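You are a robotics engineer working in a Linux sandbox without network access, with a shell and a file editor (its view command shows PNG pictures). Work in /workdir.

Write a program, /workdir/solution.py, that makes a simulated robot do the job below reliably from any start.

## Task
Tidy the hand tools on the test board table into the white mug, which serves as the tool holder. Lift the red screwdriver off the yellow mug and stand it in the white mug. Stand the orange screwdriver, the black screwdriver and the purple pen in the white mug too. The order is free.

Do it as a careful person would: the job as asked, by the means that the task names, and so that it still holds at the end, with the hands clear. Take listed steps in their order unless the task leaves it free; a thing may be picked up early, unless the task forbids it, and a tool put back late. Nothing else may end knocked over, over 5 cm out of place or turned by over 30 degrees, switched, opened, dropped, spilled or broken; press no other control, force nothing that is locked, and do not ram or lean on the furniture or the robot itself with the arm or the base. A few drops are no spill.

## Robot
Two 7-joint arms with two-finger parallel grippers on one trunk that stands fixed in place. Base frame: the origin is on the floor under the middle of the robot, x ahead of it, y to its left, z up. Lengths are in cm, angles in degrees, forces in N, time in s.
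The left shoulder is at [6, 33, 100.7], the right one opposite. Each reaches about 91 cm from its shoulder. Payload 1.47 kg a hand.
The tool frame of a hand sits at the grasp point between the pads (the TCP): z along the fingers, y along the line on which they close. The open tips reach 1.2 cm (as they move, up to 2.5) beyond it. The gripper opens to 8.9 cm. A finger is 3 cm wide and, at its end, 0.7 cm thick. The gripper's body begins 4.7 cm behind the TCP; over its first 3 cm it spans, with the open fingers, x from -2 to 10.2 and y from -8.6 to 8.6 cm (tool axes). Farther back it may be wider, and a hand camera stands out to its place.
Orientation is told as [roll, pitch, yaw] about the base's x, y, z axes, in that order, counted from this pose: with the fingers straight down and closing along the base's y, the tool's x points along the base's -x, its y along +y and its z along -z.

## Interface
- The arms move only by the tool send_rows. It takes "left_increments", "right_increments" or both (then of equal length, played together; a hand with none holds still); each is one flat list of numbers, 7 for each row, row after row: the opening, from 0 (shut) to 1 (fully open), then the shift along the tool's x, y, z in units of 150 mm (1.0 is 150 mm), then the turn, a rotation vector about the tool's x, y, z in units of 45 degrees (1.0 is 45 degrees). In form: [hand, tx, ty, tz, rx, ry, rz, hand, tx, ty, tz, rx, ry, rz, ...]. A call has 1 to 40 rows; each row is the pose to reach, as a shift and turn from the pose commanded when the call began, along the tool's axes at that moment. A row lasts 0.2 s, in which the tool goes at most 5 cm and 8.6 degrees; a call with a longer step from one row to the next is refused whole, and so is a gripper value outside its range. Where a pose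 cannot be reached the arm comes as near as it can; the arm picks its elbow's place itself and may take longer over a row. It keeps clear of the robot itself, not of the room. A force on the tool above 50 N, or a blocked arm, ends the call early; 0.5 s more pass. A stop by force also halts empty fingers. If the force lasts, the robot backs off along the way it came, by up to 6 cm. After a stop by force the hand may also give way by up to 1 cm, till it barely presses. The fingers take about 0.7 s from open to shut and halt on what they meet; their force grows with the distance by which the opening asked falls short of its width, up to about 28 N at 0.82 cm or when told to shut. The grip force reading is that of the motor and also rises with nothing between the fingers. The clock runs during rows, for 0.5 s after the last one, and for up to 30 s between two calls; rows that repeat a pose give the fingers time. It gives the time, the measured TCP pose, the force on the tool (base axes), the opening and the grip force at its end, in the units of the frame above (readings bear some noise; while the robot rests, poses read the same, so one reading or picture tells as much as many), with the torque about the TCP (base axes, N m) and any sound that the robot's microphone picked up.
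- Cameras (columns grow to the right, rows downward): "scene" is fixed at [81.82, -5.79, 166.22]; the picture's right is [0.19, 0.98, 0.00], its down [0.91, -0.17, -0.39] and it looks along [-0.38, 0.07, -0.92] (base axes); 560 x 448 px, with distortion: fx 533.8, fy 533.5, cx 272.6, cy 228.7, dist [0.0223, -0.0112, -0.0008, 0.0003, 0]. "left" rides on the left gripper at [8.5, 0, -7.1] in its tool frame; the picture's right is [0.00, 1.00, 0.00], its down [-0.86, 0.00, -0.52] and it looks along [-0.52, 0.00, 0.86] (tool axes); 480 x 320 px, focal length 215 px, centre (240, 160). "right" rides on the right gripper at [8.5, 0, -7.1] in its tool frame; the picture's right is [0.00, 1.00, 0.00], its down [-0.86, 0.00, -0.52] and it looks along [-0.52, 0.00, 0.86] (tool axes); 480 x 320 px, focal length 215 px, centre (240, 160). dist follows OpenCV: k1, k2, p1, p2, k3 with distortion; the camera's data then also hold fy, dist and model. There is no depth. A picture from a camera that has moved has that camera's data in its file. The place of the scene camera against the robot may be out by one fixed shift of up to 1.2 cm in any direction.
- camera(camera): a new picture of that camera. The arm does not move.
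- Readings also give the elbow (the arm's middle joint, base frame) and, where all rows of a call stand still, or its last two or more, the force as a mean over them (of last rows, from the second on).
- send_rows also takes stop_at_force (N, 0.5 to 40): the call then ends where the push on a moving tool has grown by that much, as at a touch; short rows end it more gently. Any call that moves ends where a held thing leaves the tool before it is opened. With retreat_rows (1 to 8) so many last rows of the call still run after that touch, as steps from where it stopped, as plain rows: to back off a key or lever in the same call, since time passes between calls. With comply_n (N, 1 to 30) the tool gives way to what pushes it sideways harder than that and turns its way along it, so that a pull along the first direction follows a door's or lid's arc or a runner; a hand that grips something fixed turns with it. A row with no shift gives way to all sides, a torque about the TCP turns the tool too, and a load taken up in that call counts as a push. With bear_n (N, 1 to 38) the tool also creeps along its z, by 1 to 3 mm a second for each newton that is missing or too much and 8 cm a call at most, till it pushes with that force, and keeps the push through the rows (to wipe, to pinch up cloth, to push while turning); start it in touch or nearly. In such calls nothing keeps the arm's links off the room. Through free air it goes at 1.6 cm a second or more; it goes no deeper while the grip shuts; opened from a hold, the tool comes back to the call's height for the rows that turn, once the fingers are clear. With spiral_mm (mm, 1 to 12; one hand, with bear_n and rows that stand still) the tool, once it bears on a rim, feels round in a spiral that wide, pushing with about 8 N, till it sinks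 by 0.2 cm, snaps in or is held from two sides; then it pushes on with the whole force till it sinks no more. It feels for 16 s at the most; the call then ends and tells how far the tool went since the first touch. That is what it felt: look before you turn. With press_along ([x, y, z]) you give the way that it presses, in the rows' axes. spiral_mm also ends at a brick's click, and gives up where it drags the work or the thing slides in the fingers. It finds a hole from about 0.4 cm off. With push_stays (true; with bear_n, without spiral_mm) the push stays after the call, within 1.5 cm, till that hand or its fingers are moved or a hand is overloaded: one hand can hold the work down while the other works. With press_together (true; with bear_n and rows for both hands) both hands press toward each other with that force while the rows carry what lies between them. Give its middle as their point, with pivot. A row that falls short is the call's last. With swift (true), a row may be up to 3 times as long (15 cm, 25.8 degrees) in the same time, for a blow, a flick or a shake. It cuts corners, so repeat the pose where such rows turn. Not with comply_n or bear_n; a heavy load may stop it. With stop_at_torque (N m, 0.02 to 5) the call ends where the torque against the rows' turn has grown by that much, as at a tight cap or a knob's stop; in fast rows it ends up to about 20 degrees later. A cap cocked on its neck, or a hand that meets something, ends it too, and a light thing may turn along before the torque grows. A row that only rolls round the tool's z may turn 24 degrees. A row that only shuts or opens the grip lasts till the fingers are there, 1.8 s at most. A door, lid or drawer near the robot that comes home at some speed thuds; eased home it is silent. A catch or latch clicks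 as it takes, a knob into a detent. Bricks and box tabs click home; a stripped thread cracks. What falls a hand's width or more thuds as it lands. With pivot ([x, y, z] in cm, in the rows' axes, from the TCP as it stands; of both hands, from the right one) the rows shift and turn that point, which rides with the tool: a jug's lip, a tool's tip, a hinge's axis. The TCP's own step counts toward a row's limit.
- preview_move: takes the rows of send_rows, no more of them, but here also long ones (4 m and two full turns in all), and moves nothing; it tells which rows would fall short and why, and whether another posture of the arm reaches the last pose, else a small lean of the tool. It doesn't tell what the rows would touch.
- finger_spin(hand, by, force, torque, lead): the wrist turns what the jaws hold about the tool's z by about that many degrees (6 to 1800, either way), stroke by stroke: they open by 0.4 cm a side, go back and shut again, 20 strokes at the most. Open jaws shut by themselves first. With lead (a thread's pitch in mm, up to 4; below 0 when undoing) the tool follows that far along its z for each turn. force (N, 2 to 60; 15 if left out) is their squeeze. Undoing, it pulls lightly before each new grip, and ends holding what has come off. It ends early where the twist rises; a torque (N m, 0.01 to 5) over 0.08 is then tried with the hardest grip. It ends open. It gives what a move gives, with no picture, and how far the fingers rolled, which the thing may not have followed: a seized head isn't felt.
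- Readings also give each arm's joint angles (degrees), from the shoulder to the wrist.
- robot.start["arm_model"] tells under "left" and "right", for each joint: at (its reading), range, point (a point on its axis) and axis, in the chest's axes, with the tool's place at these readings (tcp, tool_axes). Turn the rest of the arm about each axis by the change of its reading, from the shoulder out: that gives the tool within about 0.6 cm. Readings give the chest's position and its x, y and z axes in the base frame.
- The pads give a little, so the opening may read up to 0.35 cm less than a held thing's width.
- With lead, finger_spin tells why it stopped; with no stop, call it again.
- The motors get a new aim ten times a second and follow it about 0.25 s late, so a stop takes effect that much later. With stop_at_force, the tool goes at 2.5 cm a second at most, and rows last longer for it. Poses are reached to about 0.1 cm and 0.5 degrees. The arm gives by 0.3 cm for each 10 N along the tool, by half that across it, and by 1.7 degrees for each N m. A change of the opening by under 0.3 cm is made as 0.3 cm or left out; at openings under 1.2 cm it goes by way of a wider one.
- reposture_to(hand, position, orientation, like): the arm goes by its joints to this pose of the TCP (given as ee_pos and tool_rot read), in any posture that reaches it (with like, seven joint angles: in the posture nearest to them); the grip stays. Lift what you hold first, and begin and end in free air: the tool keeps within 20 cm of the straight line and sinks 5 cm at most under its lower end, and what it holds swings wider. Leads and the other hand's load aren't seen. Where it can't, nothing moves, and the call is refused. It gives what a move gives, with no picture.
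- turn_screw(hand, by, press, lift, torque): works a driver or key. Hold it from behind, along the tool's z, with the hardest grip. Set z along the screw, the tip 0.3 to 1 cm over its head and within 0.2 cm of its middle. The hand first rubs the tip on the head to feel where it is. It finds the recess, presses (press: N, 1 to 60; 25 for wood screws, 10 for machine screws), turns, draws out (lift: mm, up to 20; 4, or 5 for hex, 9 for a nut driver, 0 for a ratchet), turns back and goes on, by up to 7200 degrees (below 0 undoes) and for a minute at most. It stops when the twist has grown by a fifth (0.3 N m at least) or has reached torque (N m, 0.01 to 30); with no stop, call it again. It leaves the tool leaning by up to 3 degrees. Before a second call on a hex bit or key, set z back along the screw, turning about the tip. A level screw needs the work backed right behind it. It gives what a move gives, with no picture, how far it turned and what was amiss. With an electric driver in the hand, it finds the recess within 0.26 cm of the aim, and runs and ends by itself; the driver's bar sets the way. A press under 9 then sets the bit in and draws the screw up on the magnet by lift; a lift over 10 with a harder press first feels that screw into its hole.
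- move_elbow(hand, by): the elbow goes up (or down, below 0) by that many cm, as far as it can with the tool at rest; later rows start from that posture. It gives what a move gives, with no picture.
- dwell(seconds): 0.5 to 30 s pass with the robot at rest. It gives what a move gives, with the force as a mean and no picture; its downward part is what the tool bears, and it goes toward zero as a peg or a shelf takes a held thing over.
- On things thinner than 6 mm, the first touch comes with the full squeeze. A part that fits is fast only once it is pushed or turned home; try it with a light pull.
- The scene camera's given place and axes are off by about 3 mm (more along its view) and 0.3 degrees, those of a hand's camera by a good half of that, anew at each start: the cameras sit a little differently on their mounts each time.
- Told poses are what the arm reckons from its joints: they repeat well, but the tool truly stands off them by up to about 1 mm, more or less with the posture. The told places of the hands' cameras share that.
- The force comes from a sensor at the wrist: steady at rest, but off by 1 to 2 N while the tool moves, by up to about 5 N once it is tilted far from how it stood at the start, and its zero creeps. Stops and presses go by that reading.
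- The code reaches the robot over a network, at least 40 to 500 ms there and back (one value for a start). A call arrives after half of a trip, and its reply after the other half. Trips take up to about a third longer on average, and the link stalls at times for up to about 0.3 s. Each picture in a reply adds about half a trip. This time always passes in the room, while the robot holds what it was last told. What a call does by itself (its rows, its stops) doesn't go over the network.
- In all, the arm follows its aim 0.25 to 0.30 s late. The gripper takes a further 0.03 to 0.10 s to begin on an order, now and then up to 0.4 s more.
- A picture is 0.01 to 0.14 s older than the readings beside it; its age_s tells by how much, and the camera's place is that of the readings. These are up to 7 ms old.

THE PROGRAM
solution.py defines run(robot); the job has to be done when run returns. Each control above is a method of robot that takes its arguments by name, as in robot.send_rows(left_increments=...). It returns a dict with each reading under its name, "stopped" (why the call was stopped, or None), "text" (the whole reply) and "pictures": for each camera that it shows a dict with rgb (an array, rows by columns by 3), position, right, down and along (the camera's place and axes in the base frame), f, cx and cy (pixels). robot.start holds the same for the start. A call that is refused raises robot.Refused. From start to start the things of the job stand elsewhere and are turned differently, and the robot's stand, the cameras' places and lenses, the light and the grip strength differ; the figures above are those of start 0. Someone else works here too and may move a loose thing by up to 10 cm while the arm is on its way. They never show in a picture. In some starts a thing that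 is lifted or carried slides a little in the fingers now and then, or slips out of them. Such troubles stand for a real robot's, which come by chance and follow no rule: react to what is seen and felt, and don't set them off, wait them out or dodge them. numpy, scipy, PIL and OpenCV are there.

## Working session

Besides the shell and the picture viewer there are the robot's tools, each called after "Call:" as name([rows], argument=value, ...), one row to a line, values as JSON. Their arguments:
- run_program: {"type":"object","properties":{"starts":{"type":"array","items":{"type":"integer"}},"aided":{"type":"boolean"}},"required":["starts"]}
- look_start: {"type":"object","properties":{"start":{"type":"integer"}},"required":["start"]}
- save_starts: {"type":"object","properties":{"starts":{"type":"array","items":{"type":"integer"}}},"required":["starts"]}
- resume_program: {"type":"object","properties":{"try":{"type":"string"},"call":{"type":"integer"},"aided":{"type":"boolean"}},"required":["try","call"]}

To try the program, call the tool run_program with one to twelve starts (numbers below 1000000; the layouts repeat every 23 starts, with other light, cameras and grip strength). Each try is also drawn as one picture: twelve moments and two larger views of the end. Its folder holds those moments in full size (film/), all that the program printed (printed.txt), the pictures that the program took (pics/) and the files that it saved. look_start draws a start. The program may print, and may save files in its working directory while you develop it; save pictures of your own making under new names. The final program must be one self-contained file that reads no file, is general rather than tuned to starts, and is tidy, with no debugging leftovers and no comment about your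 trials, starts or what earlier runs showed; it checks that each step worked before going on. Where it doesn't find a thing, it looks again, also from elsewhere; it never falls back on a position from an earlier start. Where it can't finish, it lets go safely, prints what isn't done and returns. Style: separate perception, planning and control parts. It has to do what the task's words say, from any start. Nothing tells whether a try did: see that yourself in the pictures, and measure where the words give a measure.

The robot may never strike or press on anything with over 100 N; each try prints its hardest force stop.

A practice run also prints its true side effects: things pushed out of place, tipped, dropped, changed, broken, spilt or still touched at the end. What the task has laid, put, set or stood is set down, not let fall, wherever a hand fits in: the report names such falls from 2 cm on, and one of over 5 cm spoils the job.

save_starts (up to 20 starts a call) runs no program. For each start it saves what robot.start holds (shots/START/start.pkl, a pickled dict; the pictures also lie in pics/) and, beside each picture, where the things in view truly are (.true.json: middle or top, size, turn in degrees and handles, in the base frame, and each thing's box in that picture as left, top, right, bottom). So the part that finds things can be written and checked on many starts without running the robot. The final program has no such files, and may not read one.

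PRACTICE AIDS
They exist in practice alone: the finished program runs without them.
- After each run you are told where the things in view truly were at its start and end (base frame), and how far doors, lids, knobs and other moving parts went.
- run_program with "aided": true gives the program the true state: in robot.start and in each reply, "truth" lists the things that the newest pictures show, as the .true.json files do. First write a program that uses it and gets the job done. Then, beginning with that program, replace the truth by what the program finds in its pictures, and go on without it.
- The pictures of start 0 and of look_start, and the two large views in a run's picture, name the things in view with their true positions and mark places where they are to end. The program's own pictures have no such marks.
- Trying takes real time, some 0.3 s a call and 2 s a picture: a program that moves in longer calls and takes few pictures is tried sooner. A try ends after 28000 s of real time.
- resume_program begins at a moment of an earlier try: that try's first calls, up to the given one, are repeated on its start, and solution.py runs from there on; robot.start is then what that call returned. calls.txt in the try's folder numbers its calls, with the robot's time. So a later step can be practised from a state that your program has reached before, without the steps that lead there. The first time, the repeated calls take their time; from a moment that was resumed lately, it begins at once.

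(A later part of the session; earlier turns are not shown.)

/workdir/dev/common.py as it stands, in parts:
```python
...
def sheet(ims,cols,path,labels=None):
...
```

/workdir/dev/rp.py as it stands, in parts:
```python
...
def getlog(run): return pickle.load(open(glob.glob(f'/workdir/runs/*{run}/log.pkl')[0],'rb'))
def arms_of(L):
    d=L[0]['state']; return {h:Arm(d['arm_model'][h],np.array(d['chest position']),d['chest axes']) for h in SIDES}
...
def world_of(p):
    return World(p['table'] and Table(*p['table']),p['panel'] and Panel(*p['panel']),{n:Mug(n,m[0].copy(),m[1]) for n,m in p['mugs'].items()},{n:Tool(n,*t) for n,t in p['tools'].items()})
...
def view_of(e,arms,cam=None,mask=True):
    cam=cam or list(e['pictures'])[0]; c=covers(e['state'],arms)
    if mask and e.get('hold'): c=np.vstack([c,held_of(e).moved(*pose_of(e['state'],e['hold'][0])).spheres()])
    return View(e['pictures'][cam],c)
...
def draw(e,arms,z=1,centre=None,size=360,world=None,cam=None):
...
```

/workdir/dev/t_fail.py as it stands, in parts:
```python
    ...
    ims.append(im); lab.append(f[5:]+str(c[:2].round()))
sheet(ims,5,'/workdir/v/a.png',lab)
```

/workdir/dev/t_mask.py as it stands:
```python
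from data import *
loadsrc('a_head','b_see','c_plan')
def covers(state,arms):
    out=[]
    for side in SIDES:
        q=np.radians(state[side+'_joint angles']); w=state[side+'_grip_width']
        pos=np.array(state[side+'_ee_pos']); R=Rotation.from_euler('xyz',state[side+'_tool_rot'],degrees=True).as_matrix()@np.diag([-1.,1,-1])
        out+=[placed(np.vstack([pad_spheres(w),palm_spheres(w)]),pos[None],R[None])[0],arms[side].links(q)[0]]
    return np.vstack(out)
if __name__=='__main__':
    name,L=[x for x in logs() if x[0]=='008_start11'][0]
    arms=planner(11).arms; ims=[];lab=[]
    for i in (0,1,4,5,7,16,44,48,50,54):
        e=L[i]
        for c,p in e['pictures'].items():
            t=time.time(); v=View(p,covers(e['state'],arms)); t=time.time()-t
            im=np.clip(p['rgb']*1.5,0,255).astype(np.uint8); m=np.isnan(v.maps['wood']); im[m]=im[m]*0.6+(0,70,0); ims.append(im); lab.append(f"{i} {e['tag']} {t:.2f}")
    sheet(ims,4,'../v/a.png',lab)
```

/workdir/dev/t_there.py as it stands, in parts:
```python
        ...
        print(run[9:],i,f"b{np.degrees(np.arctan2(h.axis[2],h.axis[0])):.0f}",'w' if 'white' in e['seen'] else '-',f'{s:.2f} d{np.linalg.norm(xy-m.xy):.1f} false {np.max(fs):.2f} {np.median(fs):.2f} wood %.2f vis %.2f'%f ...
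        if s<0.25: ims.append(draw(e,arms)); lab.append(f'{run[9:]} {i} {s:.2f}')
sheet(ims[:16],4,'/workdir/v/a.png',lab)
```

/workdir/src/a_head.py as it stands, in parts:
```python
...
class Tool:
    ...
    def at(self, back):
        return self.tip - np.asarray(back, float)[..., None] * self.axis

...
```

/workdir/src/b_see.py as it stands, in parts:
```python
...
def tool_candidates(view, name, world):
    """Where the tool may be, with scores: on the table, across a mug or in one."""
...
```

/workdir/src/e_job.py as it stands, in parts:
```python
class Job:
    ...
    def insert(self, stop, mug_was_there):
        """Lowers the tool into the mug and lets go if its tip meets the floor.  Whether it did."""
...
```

Call:
run_program(starts=[0,3,4,6,10,14])

```text
start 0: the program ran to its end; ended at 475 s after 229 calls; force stops 0; side effects: none; picture: runs/012_start0/film.png
truly, at the start (base frame, cm): terminal screwdriver middle [55.2, 7.2, 82.7], turned 45.0 degrees; mug middle [76.5, 6.7, 78.5], turned -165.0 degrees; terminal screwdriver middle [62.6, -0.4, 73.9], turned 45.0 degrees; terminal screwdriver middle [66.1, -5.3, 73.9], turned 45.0 degrees; pen middle [70.8, -8.4, 73.4], turned 45.0 degrees; door entry panel middle [51.1, 24.5, 86.6], turned -43.0 degrees; mug middle [53.8, 8.5, 77.6], turned 135.0 degrees
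truly, at the end (base frame, cm): terminal screwdriver middle [78.7, 8.0, 80.0], turned -83.0 degrees; mug middle [76.6, 7.1, 78.5], turned -166.0 degrees; terminal screwdriver middle [77.2, 7.4, 80.1], turned -68.0 degrees; terminal screwdriver middle [78.8, 6.3, 80.1], turned 32.0 degrees; pen middle [81.6, 7.8, 80.6], turned -125.0 degrees; door entry panel middle [51.1, 24.5, 86.6], turned -43.0 degrees
truly, parts that move: system test board six key slides from 0 (shut) to 2 (open) mm: -0 at the start, -0 to -0 on the way, -0 at the end; system test board three key slides from 0 (shut) to 2 (open) mm: -0 at the start, -0 to -0 on the way, -0 at the end; system test board nine key slides from 0 (shut) to 2 (open) mm: -0 at the start, -0 to -0 on the way, -0 at the end; system test board hash key slides from 0 (shut) to 2 (open) mm: -0 at the start, -0 to -0 on the way, -0 at the end; system test board five key slides from 0 (shut) to 2 (open) mm: -0 at the start, -0 to -0 on the way, -0 at the end; system test board eight key slides from 0 (shut) to 2 (open) mm: -0 at the start, -0 to -0 on the way, -0 at the end; system test board zero key slides from 0 (shut) to 2 (open) mm: -0 at the start, -0 to -0 on the way, -0 at the end; system test board seven key slides from 0 (shut) to 2 (open) mm: -0 at the start, -0 to -0 on the way, -0 at the end
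left over [] calls 229 real 851 flags 6

start 3: the program ran to its end; ended at 353 s after 184 calls; force stops 0; side effects: none; picture: runs/012_start3/film.png
truly, at the start (base frame, cm): terminal screwdriver middle [53.0, 9.4, 82.7], turned 45.0 degrees; mug middle [70.3, 15.2, 78.5], turned -19.0 degrees; terminal screwdriver middle [60.4, 1.8, 73.9], turned 45.0 degrees; terminal screwdriver middle [63.9, -3.1, 73.9], turned 45.0 degrees; pen middle [70.1, -10.7, 73.4], turned 22.0 degrees; door entry panel middle [48.9, 26.7, 86.6], turned -43.0 degrees; mug middle [51.6, 10.6, 77.6], turned 135.0 degrees
truly, at the end (base frame, cm): terminal screwdriver middle [69.0, 13.6, 80.9], turned 99.0 degrees; mug middle [70.3, 15.2, 78.5], turned -19.0 degrees; terminal screwdriver middle [68.7, 16.1, 80.0], turned -121.0 degrees; terminal screwdriver middle [66.9, 15.7, 80.2], turned 75.0 degrees; pen middle [70.5, 13.8, 80.5], turned 110.0 degrees; door entry panel middle [48.9, 26.7, 86.6], turned -43.0 degrees
truly, parts that move: system test board five key slides from 0 (shut) to 2 (open) mm: -0 at the start, -0 to -0 on the way, -0 at the end; system test board two key slides from 0 (shut) to 2 (open) mm: -0 at the start, -0 to -0 on the way, -0 at the end; system test board six key slides from 0 (shut) to 2 (open) mm: -0 at the start, -0 to -0 on the way, -0 at the end; system test board eight key slides from 0 (shut) to 2 (open) mm: -0 at the start, -0 to -0 on the way, -0 at the end; system test board three key slides from 0 (shut) to 2 (open) mm: -0 at the start, -0 to -0 on the way, -0 at the end; system test board nine key slides from 0 (shut) to 2 (open) mm: -0 at the start, -0 to -0 on the way, -0 at the end; system test board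 four key slides from 0 (shut) to 2 (open) mm: -0 at the start, -0 to -0 on the way, -0 at the end; system test board one key slides from 0 (shut) to 2 (open) mm: -0 at the start, -0 to -0 on the way, -0 at the end
left over [] calls 184 real 659 flags 6

start 4: the program ran to its end; ended at 446 s after 211 calls; force stops 0; side effects: none; picture: runs/012_start4/film.png
truly, at the start (base frame, cm): terminal screwdriver middle [59.2, 3.2, 82.7], turned 45.0 degrees; mug middle [73.1, 15.3, 78.5], turned 9.0 degrees; terminal screwdriver middle [63.8, -4.7, 73.9], turned 36.0 degrees; terminal screwdriver middle [70.1, -9.3, 73.9], turned 45.0 degrees; pen middle [77.2, -18.9, 73.4], turned -17.0 degrees; door entry panel middle [55.1, 20.5, 86.6], turned -43.0 degrees; mug middle [57.8, 4.4, 77.6], turned 135.0 degrees
truly, at the end (base frame, cm): terminal screwdriver middle [71.3, 17.4, 80.9], turned -83.0 degrees; mug middle [73.1, 15.3, 78.5], turned 9.0 degrees; terminal screwdriver middle [71.6, 12.8, 80.8], turned 94.0 degrees; terminal screwdriver middle [73.5, 15.5, 80.9], turned -175.0 degrees; pen middle [77.2, -18.9, 73.4], turned -17.0 degrees; door entry panel middle [55.1, 20.5, 86.6], turned -43.0 degrees
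truly, parts that move: system test board three key slides from 0 (shut) to 2 (open) mm: -0 at the start, -0 to -0 on the way, -0 at the end; system test board six key slides from 0 (shut) to 2 (open) mm: -0 at the start, -0 to -0 on the way, -0 at the end; system test board two key slides from 0 (shut) to 2 (open) mm: -0 at the start, -0 to -0 on the way, -0 at the end; system test board five key slides from 0 (shut) to 2 (open) mm: -0 at the start, -0 to -0 on the way, -0 at the end; system test board one key slides from 0 (shut) to 2 (open) mm: -0 at the start, -0 to -0 on the way, -0 at the end; system test board nine key slides from 0 (shut) to 2 (open) mm: -0 at the start, -0 to -0 on the way, -0 at the end; system test board four key slides from 0 (shut) to 2 (open) mm: -0 at the start, -0 to -0 on the way, -0 at the end; system test board eight key slides from 0 (shut) to 2 (open) mm: -0 at the start, -0 to -0 on the way, -0 at the end
left over ['purple'] calls 211 real 854 flags 6

start 6: the program ran to its end; ended at 405 s after 203 calls; force stops 0; side effects: none; picture: runs/012_start6/film.png
truly, at the start (base frame, cm): terminal screwdriver middle [51.7, 10.8, 82.7], turned 45.0 degrees; mug middle [73.0, 10.3, 78.5], turned -165.0 degrees; terminal screwdriver middle [59.0, 3.2, 73.9], turned 45.0 degrees; terminal screwdriver middle [62.6, -1.8, 73.9], turned 45.0 degrees; pen middle [67.2, -4.9, 73.4], turned 45.0 degrees; door entry panel middle [47.6, 28.0, 86.6], turned -43.0 degrees; mug middle [50.2, 12.0, 77.6], turned 135.0 degrees
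truly, at the end (base frame, cm): terminal screwdriver middle [73.7, 10.6, 80.1], turned 82.0 degrees; mug middle [72.9, 10.5, 78.5], turned -165.0 degrees; terminal screwdriver middle [76.3, 11.0, 80.2], turned -106.0 degrees; terminal screwdriver middle [73.8, 13.1, 80.9], turned -58.0 degrees; pen middle [74.9, 10.3, 79.5], turned 124.0 degrees; door entry panel middle [47.6, 28.0, 86.6], turned -43.0 degrees; antistatic bag middle [57.9, 46.0, 73.8]
truly, parts that move: system test board three key slides from 0 (shut) to 2 (open) mm: -0 at the start, -0 to -0 on the way, -0 at the end; system test board nine key slides from 0 (shut) to 2 (open) mm: -0 at the start, -0 to -0 on the way, -0 at the end; system test board six key slides from 0 (shut) to 2 (open) mm: -0 at the start, -0 to -0 on the way, -0 at the end; system test board hash key slides from 0 (shut) to 2 (open) mm: -0 at the start, -0 to -0 on the way, -0 at the end; system test board two key slides from 0 (shut) to 2 (open) mm: -0 at the start, -0 to -0 on the way, -0 at the end; system test board five key slides from 0 (shut) to 2 (open) mm: -0 at the start, -0 to -0 on the way, -0 at the end; system test board eight key slides from 0 (shut) to 2 (open) mm: -0 at the start, -0 to -0 on the way, -0 at the end; system test board one key slides from 0 (shut) to 2 (open) mm: -0 at the start, -0 to -0 on the way, -0 at the end
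left over [] calls 202 real 746 flags 7

start 10: the program ran to its end; ended at 364 s after 177 calls; force stops 0; side effects: none; picture: runs/012_start10/film.png
truly, at the start (base frame, cm): terminal screwdriver middle [51.7, 3.7, 82.7], turned 45.0 degrees; mug middle [73.0, 3.2, 78.5], turned -165.0 degrees; terminal screwdriver middle [59.0, -3.9, 73.9], turned 45.0 degrees; terminal screwdriver middle [62.6, -8.9, 73.9], turned 45.0 degrees; pen middle [67.2, -12.0, 73.4], turned 45.0 degrees; door entry panel middle [47.6, 20.9, 86.6], turned -43.0 degrees; mug middle [50.2, 4.9, 77.6], turned 135.0 degrees
truly, at the end (base frame, cm): terminal screwdriver middle [74.7, 4.3, 80.0], turned -118.0 degrees; mug middle [72.9, 3.3, 78.5], turned -164.0 degrees; terminal screwdriver middle [75.3, 2.6, 80.1], turned 47.0 degrees; terminal screwdriver middle [85.1, 1.2, 73.8], turned 13.0 degrees; pen middle [74.2, 5.7, 80.0], turned -114.0 degrees; door entry panel middle [47.6, 20.9, 86.6], turned -43.0 degrees; antistatic bag middle [57.9, 39.0, 73.8]
truly, parts that move: system test board four key slides from 0 (shut) to 2 (open) mm: -0 at the start, -0 to -0 on the way, -0 at the end; system test board three key slides from 0 (shut) to 2 (open) mm: -0 at the start, -0 to -0 on the way, -0 at the end; system test board six key slides from 0 (shut) to 2 (open) mm: -0 at the start, -0 to -0 on the way, -0 at the end; system test board two key slides from 0 (shut) to 2 (open) mm: -0 at the start, -0 to -0 on the way, -0 at the end; system test board five key slides from 0 (shut) to 2 (open) mm: -0 at the start, -0 to -0 on the way, -0 at the end; system test board nine key slides from 0 (shut) to 2 (open) mm: -0 at the start, -0 to -0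 on the way, -0 at the end; system test board eight key slides from 0 (shut) to 2 (open) mm: -0 at the start, -0 to -0 on the way, -0 at the end; system test board hash key slides from 0 (shut) to 2 (open) mm: -0 at the start, -0 to -0 on the way, -0 at the end
left over ['black'] calls 177 real 686 flags 5

start 14: the program ran to its end; ended at 419 s after 196 calls; force stops 0; side effects: none; picture: runs/012_start14/film.png
truly, at the start (base frame, cm): terminal screwdriver middle [49.6, 5.7, 82.7], turned 45.0 degrees; mug middle [69.3, 29.9, 78.5], turned 82.0 degrees; terminal screwdriver middle [56.1, -4.0, 73.9], turned 45.0 degrees; terminal screwdriver middle [61.0, -4.8, 73.9], turned 42.0 degrees; pen middle [67.0, -12.6, 73.4], turned 93.0 degrees; door entry panel middle [45.5, 23.0, 86.6], turned -43.0 degrees; mug middle [48.2, 7.0, 77.6], turned 135.0 degrees
truly, at the end (base frame, cm): terminal screwdriver middle [69.6, 27.4, 80.2], turned 150.0 degrees; mug middle [69.3, 29.9, 78.5], turned 83.0 degrees; terminal screwdriver middle [67.5, 28.8, 80.2], turned -100.0 degrees; terminal screwdriver middle [67.9, 27.1, 80.6], turned 100.0 degrees; pen middle [71.3, 28.5, 80.3], turned 173.0 degrees; door entry panel middle [45.5, 23.0, 86.6], turned -43.0 degrees; antistatic bag middle [57.9, 39.0, 73.8]
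truly, parts that move: system test board three key slides from 0 (shut) to 2 (open) mm: -0 at the start, -0 to -0 on the way, -0 at the end; system test board two key slides from 0 (shut) to 2 (open) mm: -0 at the start, -0 to -0 on the way, -0 at the end; system test board six key slides from 0 (shut) to 2 (open) mm: -0 at the start, -0 to -0 on the way, -0 at the end; system test board five key slides from 0 (shut) to 2 (open) mm: -0 at the start, -0 to -0 on the way, -0 at the end; system test board nine key slides from 0 (shut) to 2 (open) mm: -0 at the start, -0 to -0 on the way, -0 at the end; system test board one key slides from 0 (shut) to 2 (open) mm: -0 at the start, -0 to -0 on the way, -0 at the end; system test board eight key slides from 0 (shut) to 2 (open) mm: -0 at the start, -0 to -0 on the way, -0 at the end; system test board four key slides from 0 (shut) to 2 (open) mm: -0 at the start, -0 to -0 on the way, -0 at the end
left over [] calls 196 real 770 flags 6
```

```bash
cd /workdir/dev; ./tr.sh 012_start0 012_start3 012_start4 012_start6 012_start10 012_start14 | cut -c1-420
```

```text
== 012_start0
feS{boprwy}#1 
[5] red l b35 c0.8+1.8 ap{bopry}#2 ap{bopry}#3 Tfree-0. w1.79 st{pw}#4 
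  !INJECT mug [0.09 2.65 0.  ]
inS{}#5 T3.75 insert FAIL st{bow}#7 WHITE>2.6 inS{}#8 T-0.03 insert se{boprw}#10 feS{boprwy}#11 
[54] orange l b45 c1.2+3.2 ap{oprwy}#12 ap{bopy}#13 T-0.1 w1.79 
  !INJECT drop orange [ 74.76   1.66 101.04]

  !SOUND 70 fetch.stand thud, thud
FOLLOW:False AIM:None se{boprw}#14 BLACK>3.0 ORANGE>99.0 feS{boprw}#15 
[74] orange l b25 c7.3+10.1 RELAY ap{opy}#16 ap{o}#17 T-0.04 w0.4 T-0.1 lay_down se{bopy}#18 feS{boprwy}#19 
[99] orange l b25 c1.6+4.1 ap{o}#20 ap{o}#21 T-0.08 w1.68 st{prw}#22 inS{}#23 T0.22 insert se{boprw}#25 feS{boprwy}#26 
  !INJECT shaft True

[128] black r b45 c4.8+7.2 RELAY ap{borwy}#27 ap{bp}#28 T-0.13 w0.4 T-0.04 lay_down se{boprwy}#29 feS{oprw}#30 
[156] black r b45 c0.8+4.0 ap{boprwy}#31 ap{bpy}#32 T-0.15 w1.68 st{oprw}#33 
  !INJECT mug [2.35 2.12 0.  ]
inS{}#34 T0.08 insert se{boprwy}#36 WHITE>3.0 feS{oprw}#37 
  !INJECT tool purple [9.08 1.44 0.  ]

[185] purple r b45 c1.0+5.6 ap{borw}#38 se{borwy}#39 seS{orwy}#40 se{boprw}#41 PURPLE>8.9 feS{oprwy}#42 
[195] purple r b35 c0.8+4.6 ap{py}#43 ap{p}#44 T-0.1 w0.83 st{orw}#45 inS{}#46 T0.31 insert se{boprwy}#48 S{oprwy}#49
== 012_start3
feS{boprwy}#1 
  !INJECT tool red [ 6.95 -5.76  0.  ]

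[3] red l b35 c0.9+1.2 ap{bopry}#2 RED>9.1 REFIT:None feS{boprwy}#3 
[14] red l b35 c0.8+1.3 ap{bopry}#4 ap{bopry}#5 Tfree-0.06 w1.8 st{pwy}#6 inS{y}#7 T-0.03 insert se{boprw}#9 feS{boprwy}#10 
[43] orange l b45 c1.1+1.7 ap{oprwy}#11 ap{bopy}#12 T-0.05 w1.8 st{rwy}#13 
  !INJECT mug [-2.89 -6.77  0.  ]
inS{w}#14 WHITE>7.3 insert FAIL st{rw}#15 inS{}#16 T-0.1 insert se{borwy}#18 feS{boprwy}#19 
  !INJECT shaft True

[80] black r b35 c4.7+6.2 RELAY ap{oprwy}#20 se{bpy}#21 feS{boprwy}#22 
[90] black l b45 c1.4+2.9 ap{boprwy}#23 ap{bp}#24 T-0.05 w1.8 st{oprwy}#25 
  !INJECT mug [-4.1  -5.87  0.  ]
inS{y}#26 T-0.75 insert FAIL st{oprw}#28 WHITE>7.3 inS{y}#29 T-0.13 insert se{boprw}#31 feS{py}#32 
[135] purple l b45 c1.3+3.8 ap{boprw}#33 ap{p}#34 T-0.05 w0.83 
  !INJECT drop purple [66.79 -4.52 98.25]

  !SOUND 149 fetch.stand thud
FOLLOW:False AIM:None se{boprwy}#35 PURPLE>99.0 feS{boprwy}#36 
[153] purple l b45 c1.2+3.1 ap{boprwy}#37 ap{p}#38 T-0.04 w0.83 st{borwy}#39 inS{y}#40 T-0.1 insert se{boprw}#42 S{orwy}#43
== 012_start4
feS{boprwy}#1 
[4] red l b35 c0.9+1.3 ap{bopry}#2 ap{bopry}#3 Tfree-0.01 w1.79 
  !INJECT drop red [ 72.2    9.53 101.39]

  !SOUND 24 fetch.stand thud
FOLLOW:False AIM:None se{boprw}#4 BLACK>10.3 RED>99.0 feS{boprw}#5 
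[28] red r b12 c4.7+5.2 RELAY ap{boprwy}#6 ap{bor}#7 T0.08 w1.67 T0.17 lay_down se{bprwy}#8 feS{pwy}#9 
[55] red r b35 c0.6+1.8 ap{prwy}#10 ap{bpr}#11 T-0.08 w1.67 st{bpw}#12 inS{}#13 T-0.1 insert se{orwy}#15 feS{oprwy}#16 
[84] orange l b35 c1.0+1.7 ap{boprwy}#17 ap{bopy}#18 T-0.07 w1.67 st{bprw}#19 
  !INJECT mug [-0.38 -9.94  0.  ]
inS{w}#20 WHITE>10.2 insert FAIL st{rw}#21 inS{y}#22 T0.18 insert se{boprwy}#24 feS{boprwy}#25 
  !INJECT shaft True

[129] black r b35 c4.7+6.3 RELAY ap{p}#26 se{bpy}#27 feS{boprwy}#28 
[138] black l b45 c1.2+3.5 ap{bpy}#29 ap{bp}#30 T-0.05 w1.67 st{oprw}#31 
  !INJECT mug [ 5.71 -1.22  0.  ]
inS{y}#32 T3.89 insert FAIL st{oprw}#34 WHITE>6.0 inS{}#35 T0.08 insert se{borwy}#37 feS{py}#38 
  !INJECT tool purple [ 7.57 -0.95  0.  ]

[183] purple r b45 c1.1+3.6 ap{}#39 se{py}#40 PURPLE>21.5 feS{borwy}#41 
[194] NOPLAN se{py}#42 feS{boprwy}#43 
[197] NOPLAN se{py}#44 feS{boprwy}#45 
[199] NOPLAN se{py}#46 feS{boprwy}#47 
[201] NOPLAN se{py}#48 feS{boprwy}#49 
[203] NOPLAN se{py}#50 feS{boprwy}#51 
[205] NOPLAN se{py}#52 feS{boprwy}#53 
[207] NOPLAN se{py}#54 S{boprwy}#55 PURPLE>14.4
== 012_start6
feS{boprwy}#1 
  !INJECT tool red [ 7.71 -2.47  0.  ]

[3] red l b35 c0.8+1.4 ap{bopry}#2 RED>8.0 REFIT:None feS{bpw}#3 
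[14] red l b35 c0.9+1.6 ap{bopry}#4 ap{bopry}#5 Tfree0.02 w1.8 st{wy}#6 inS{y}#7 T0.01 insert se{bprwy}#9 feS{boprwy}#10 
[43] orange l b35 c1.0+1.8 ap{bopy}#11 ap{bopy}#12 T-0.13 w1.8 
  !INJECT drop orange [59.49  2.12 93.96]

  !SOUND 57 fetch.stand thud
FOLLOW:False AIM:None se{bopy}#13 BLACK>2.8 ORANGE>99.0 feS{boprwy}#14 
[61] orange l b35 c1.5+1.7 ap{oprwy}#15 ap{op}#16 T-0.12 w1.68 st{prw}#17 inS{}#18 T0.05 insert se{boprw}#20 feS{boprwy}#21 
  !INJECT shaft True

[91] black r b45 c4.8+7.6 RELAY ap{borwy}#22 ap{b}#23 T-0.09 w0.35 T-0.03 lay_down se{boprwy}#24 feS{orwy}#25 
[117] black r b35 c0.7+2.9 ap{boprwy}#26 ap{bpy}#27 T-0.13 w1.68 st{oprw}#28 
  !INJECT mug [ 1.82 -5.47  0.  ]
inS{y}#29 T3.8 insert FAIL st{oprwy}#31 WHITE>6.1 inS{y}#32 T0.03 insert se{boprwy}#34 feS{p}#35 
[156] purple l b45 c1.7+4.4 ap{boprwy}#36 ap{p}#37 T-0.11 w0.85 st{orw}#38 
  !INJECT mug [6.28 3.01 0.  ]
inS{wy}#39 WHITE>7.0 insert FAIL 
  !REFUSED reposture_to it found no way there; nothing moved [15.4, 49.1, -3.7, 44.7, 5.3, 57.9, 115.7] [ 36.  44.  -1.  61. -29.  62.  62.]
st{borwy}#40 inS{y}#41 T-0.11 insert se{boprwy}#43 S{boprwy}#44
== 012_start10
feS{boprwy}#1 
  !INJECT tool red [ 5.22 -6.47  0.  ]

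[4] red r b35 c0.8+1.8 ap{bopry}#2 RED>8.2 REFIT:None feS{boprwy}#3 
[12] red r b35 c0.8+1.8 ap{bopry}#4 ap{bopry}#5 Tfree0.07 w1.79 st{bopw}#6 inS{y}#7 T0.16 insert se{orw}#9 feS{p}#10 
[42] orange l b45 c1.3+1.8 ap{oprwy}#11 ap{bopy}#12 T-0.2 w1.79 st{rwy}#13 
  !INJECT mug [ 3.2  -1.22  0.  ]
inS{y}#14 T3.71 insert FAIL st{bprw}#16 WHITE>3.3 inS{y}#17 T-0.05 insert se{boprwy}#19 feS{bopwy}#20 
  !INJECT shaft True

[88] black r b35 c4.8+6.4 RELAY ap{oprwy}#21 se{bpy}#22 feS{oprwy}#23 
[98] black l b35 c1.6+3.1 ap{bpy}#24 ap{bp}#25 T-0.19 w1.84 
  !INJECT drop black [68.1  -6.26 98.15]
FOLLOW:False AIM:None se{boprwy}#26 BLACK>99.0 feS{boprw}#27 
[119] NOPLAN se{bprw}#28 feS{bpy}#29 
[122] purple r b35 c1.1+3.0 ap{bpy}#30 ap{p}#31 T-0.1 w0.83 st{orw}#32 
  !INJECT mug [-5.1  -1.66  0.  ]
insert FAIL st{borw}#33 WHITE>5.8 inS{y}#34 T0.11 insert se{oprwy}#36 feS{b}#37 
[162] NOPLAN se{boprw}#38 feS{y}#39 
[165] NOPLAN se{boprw}#40 feS{y}#41 
[167] NOPLAN se{boprw}#42 feS{y}#43 
[170] NOPLAN se{boprw}#44 feS{y}#45 
[172] NOPLAN se{boprw}#46 S{boprwy}#47
== 012_start14
feS{boprwy}#1 
  !INJECT tool red [ 6.08 -6.26  0.  ]

[4] red l b35 c0.9+1.3 ap{bopry}#2 RED>8.9 REFIT:None feS{boprwy}#3 
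[15] red l b35 c1.0+1.5 ap{bopry}#4 ap{bopry}#5 Tfree-0.04 w1.8 st{pwy}#6 inS{y}#7 T0.05 insert se{boprwy}#9 feS{boprwy}#10 
[46] orange l b45 c1.3+1.8 ap{bopy}#11 ap{bopy}#12 T-0.11 w1.8 st{brwy}#13 
  !INJECT mug [-1.33 -9.19  0.  ]
inS{w}#14 WHITE>8.7 insert FAIL st{prw}#15 inS{y}#16 T0.1 insert se{boprwy}#18 feS{boprwy}#19 
  !INJECT shaft True

[88] black r b35 c4.7+6.2 RELAY ap{py}#20 se{bpy}#21 feS{boprwy}#22 
[97] black l b45 c1.3+3.6 ap{bpy}#23 ap{bp}#24 T-0.11 w1.8 st{orw}#25 
  !INJECT mug [ 2.14 -3.6   0.  ]
insert FAIL st{oprw}#26 WHITE>4.4 inS{y}#27 T0.02 insert se{boprwy}#29 feS{oprwy}#30 
[139] purple r b35 c0.7+6.0 RELAY ap{p}#31 ap{p}#32 T-0.09 w0.84 
  !INJECT drop purple [61.3   5.11 94.24]

  !SOUND 156 fetch.lay_down thud
FOLLOW:False lay_down FAIL se{py}#33 PURPLE>99.0 feS{oprwy}#34 
[160] purple l b45 c2.4+2.5 ap{boprwy}#35 ap{py}#36 T-0.09 w0.84 st{borw}#37 inS{y}#38 T0.06 insert se{boprw}#40 S{oprwy}#41
```

View /workdir/runs/012_start4/film.png

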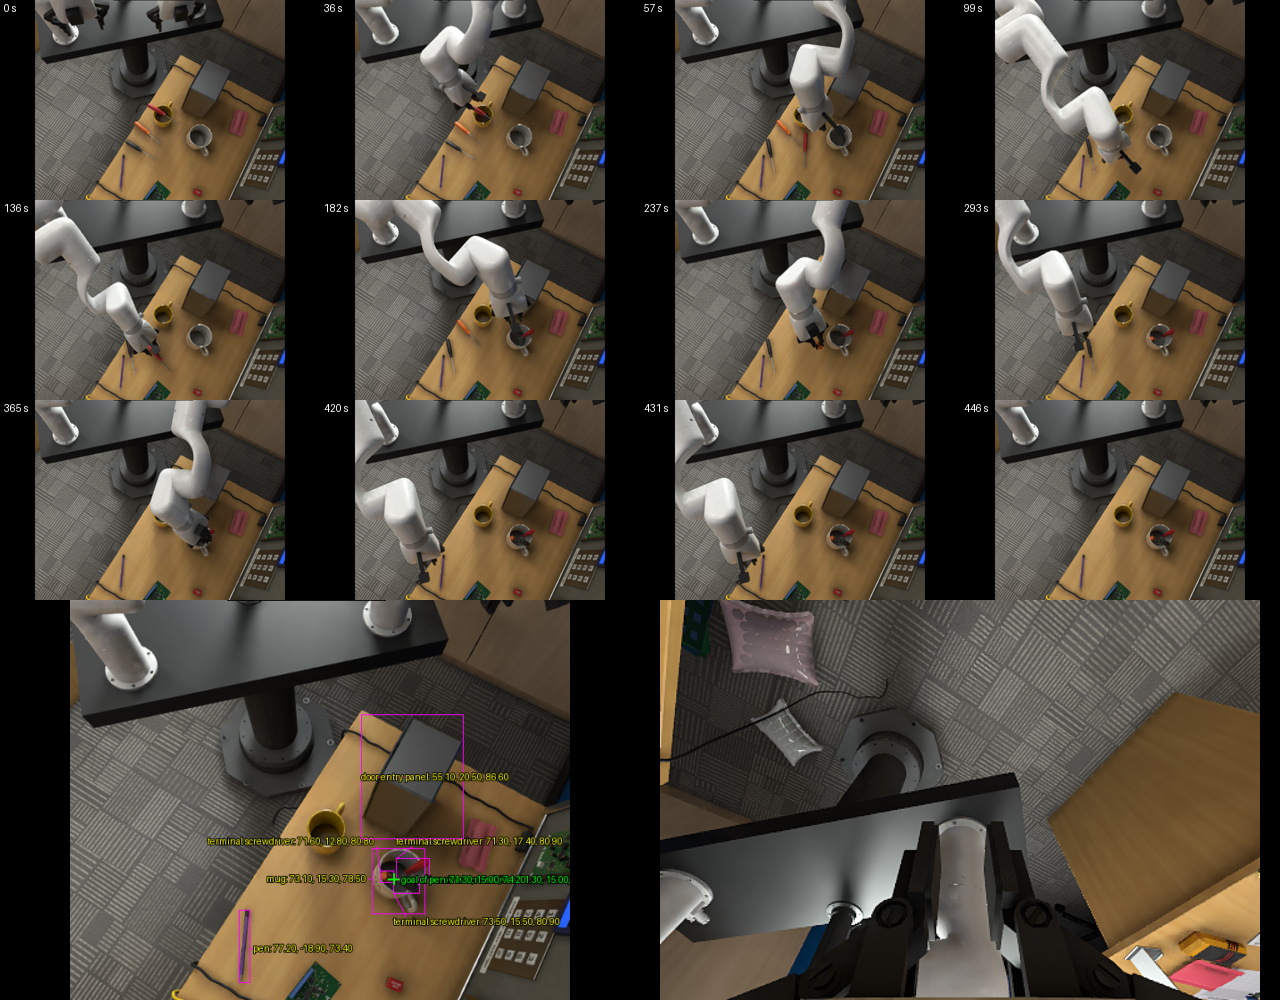

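```bash
cd /workdir/dev; cat > /tmp/a.py <<'E'
import sys; sys.path.insert(0,'/workdir/dev')
from rp import *
ims=[];lab=[]
for run,idx in (('012_start4',(1,26,29,39,40,41,42,55)),('010_start104',(1,2)),('010_start111',(12,13))):
    L=getlog(run); arms=arms_of(L); c=world_of(L[1]['after']).tools['purple'].at(7.)
    for i in idx:
        e=L[i]; w=world_of(e['after']); v=view_of(e,arms)
        cs=sorted(((round(float(s),2),t.tip.round(0)[:2].tolist()) for t,s in tool_candidates(v,'purple',w)),reverse=True)[:3]
        print(run,i,cs)
        ims.append(draw(e,arms,3,c,360,world=replace(w,tools={}))); lab.append(f'{run[9:]} {i}')
sheet(ims,4,'/workdir/v/a.png',lab)
E
python /tmp/a.py
```

```text
012_start4 1 [(0.8, [84.0, -21.0]), (0.65, [70.0, -17.0]), (0.01, [70.0, 12.0])]
012_start4 26 [(0.6, [71.0, -17.0]), (0.59, [84.0, -21.0]), (0.1, [71.0, 18.0])]
012_start4 29 [(0.76, [70.0, -17.0]), (0.75, [84.0, -21.0]), (0.08, [69.0, 18.0])]
012_start4 39 [(0.49, [84.0, -21.0]), (0.45, [71.0, -17.0]), (0.1, [71.0, 15.0])]
012_start4 40 [(0.65, [71.0, -17.0]), (0.63, [84.0, -21.0]), (0.1, [74.0, 17.0])]
012_start4 41 [(0.38, [84.0, -21.0]), (0.38, [70.0, -18.0]), (0.11, [69.0, 13.0])]
012_start4 42 [(0.88, [84.0, -21.0]), (0.78, [71.0, -17.0]), (0.1, [74.0, 17.0])]
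012_start4 55 [(0.8, [84.0, -21.0]), (0.63, [70.0, -17.0]), (0.11, [69.0, 12.0])]
010_start104 1 [(0.57, [42.0, -54.0]), (0.56, [29.0, -59.0]), (0.03, [55.0, -52.0])]
010_start104 2 [(0.84, [41.0, -54.0]), (0.64, [28.0, -59.0]), (0.1, [57.0, -51.0])]
010_start111 12 [(0.31, [46.0, -24.0]), (0.29, [68.0, -23.0]), (0.29, [65.0, -36.0])]
010_start111 13 [(0.75, [52.0, -45.0]), (0.57, [37.0, -45.0]), (0.1, [65.0, -34.0])]
```

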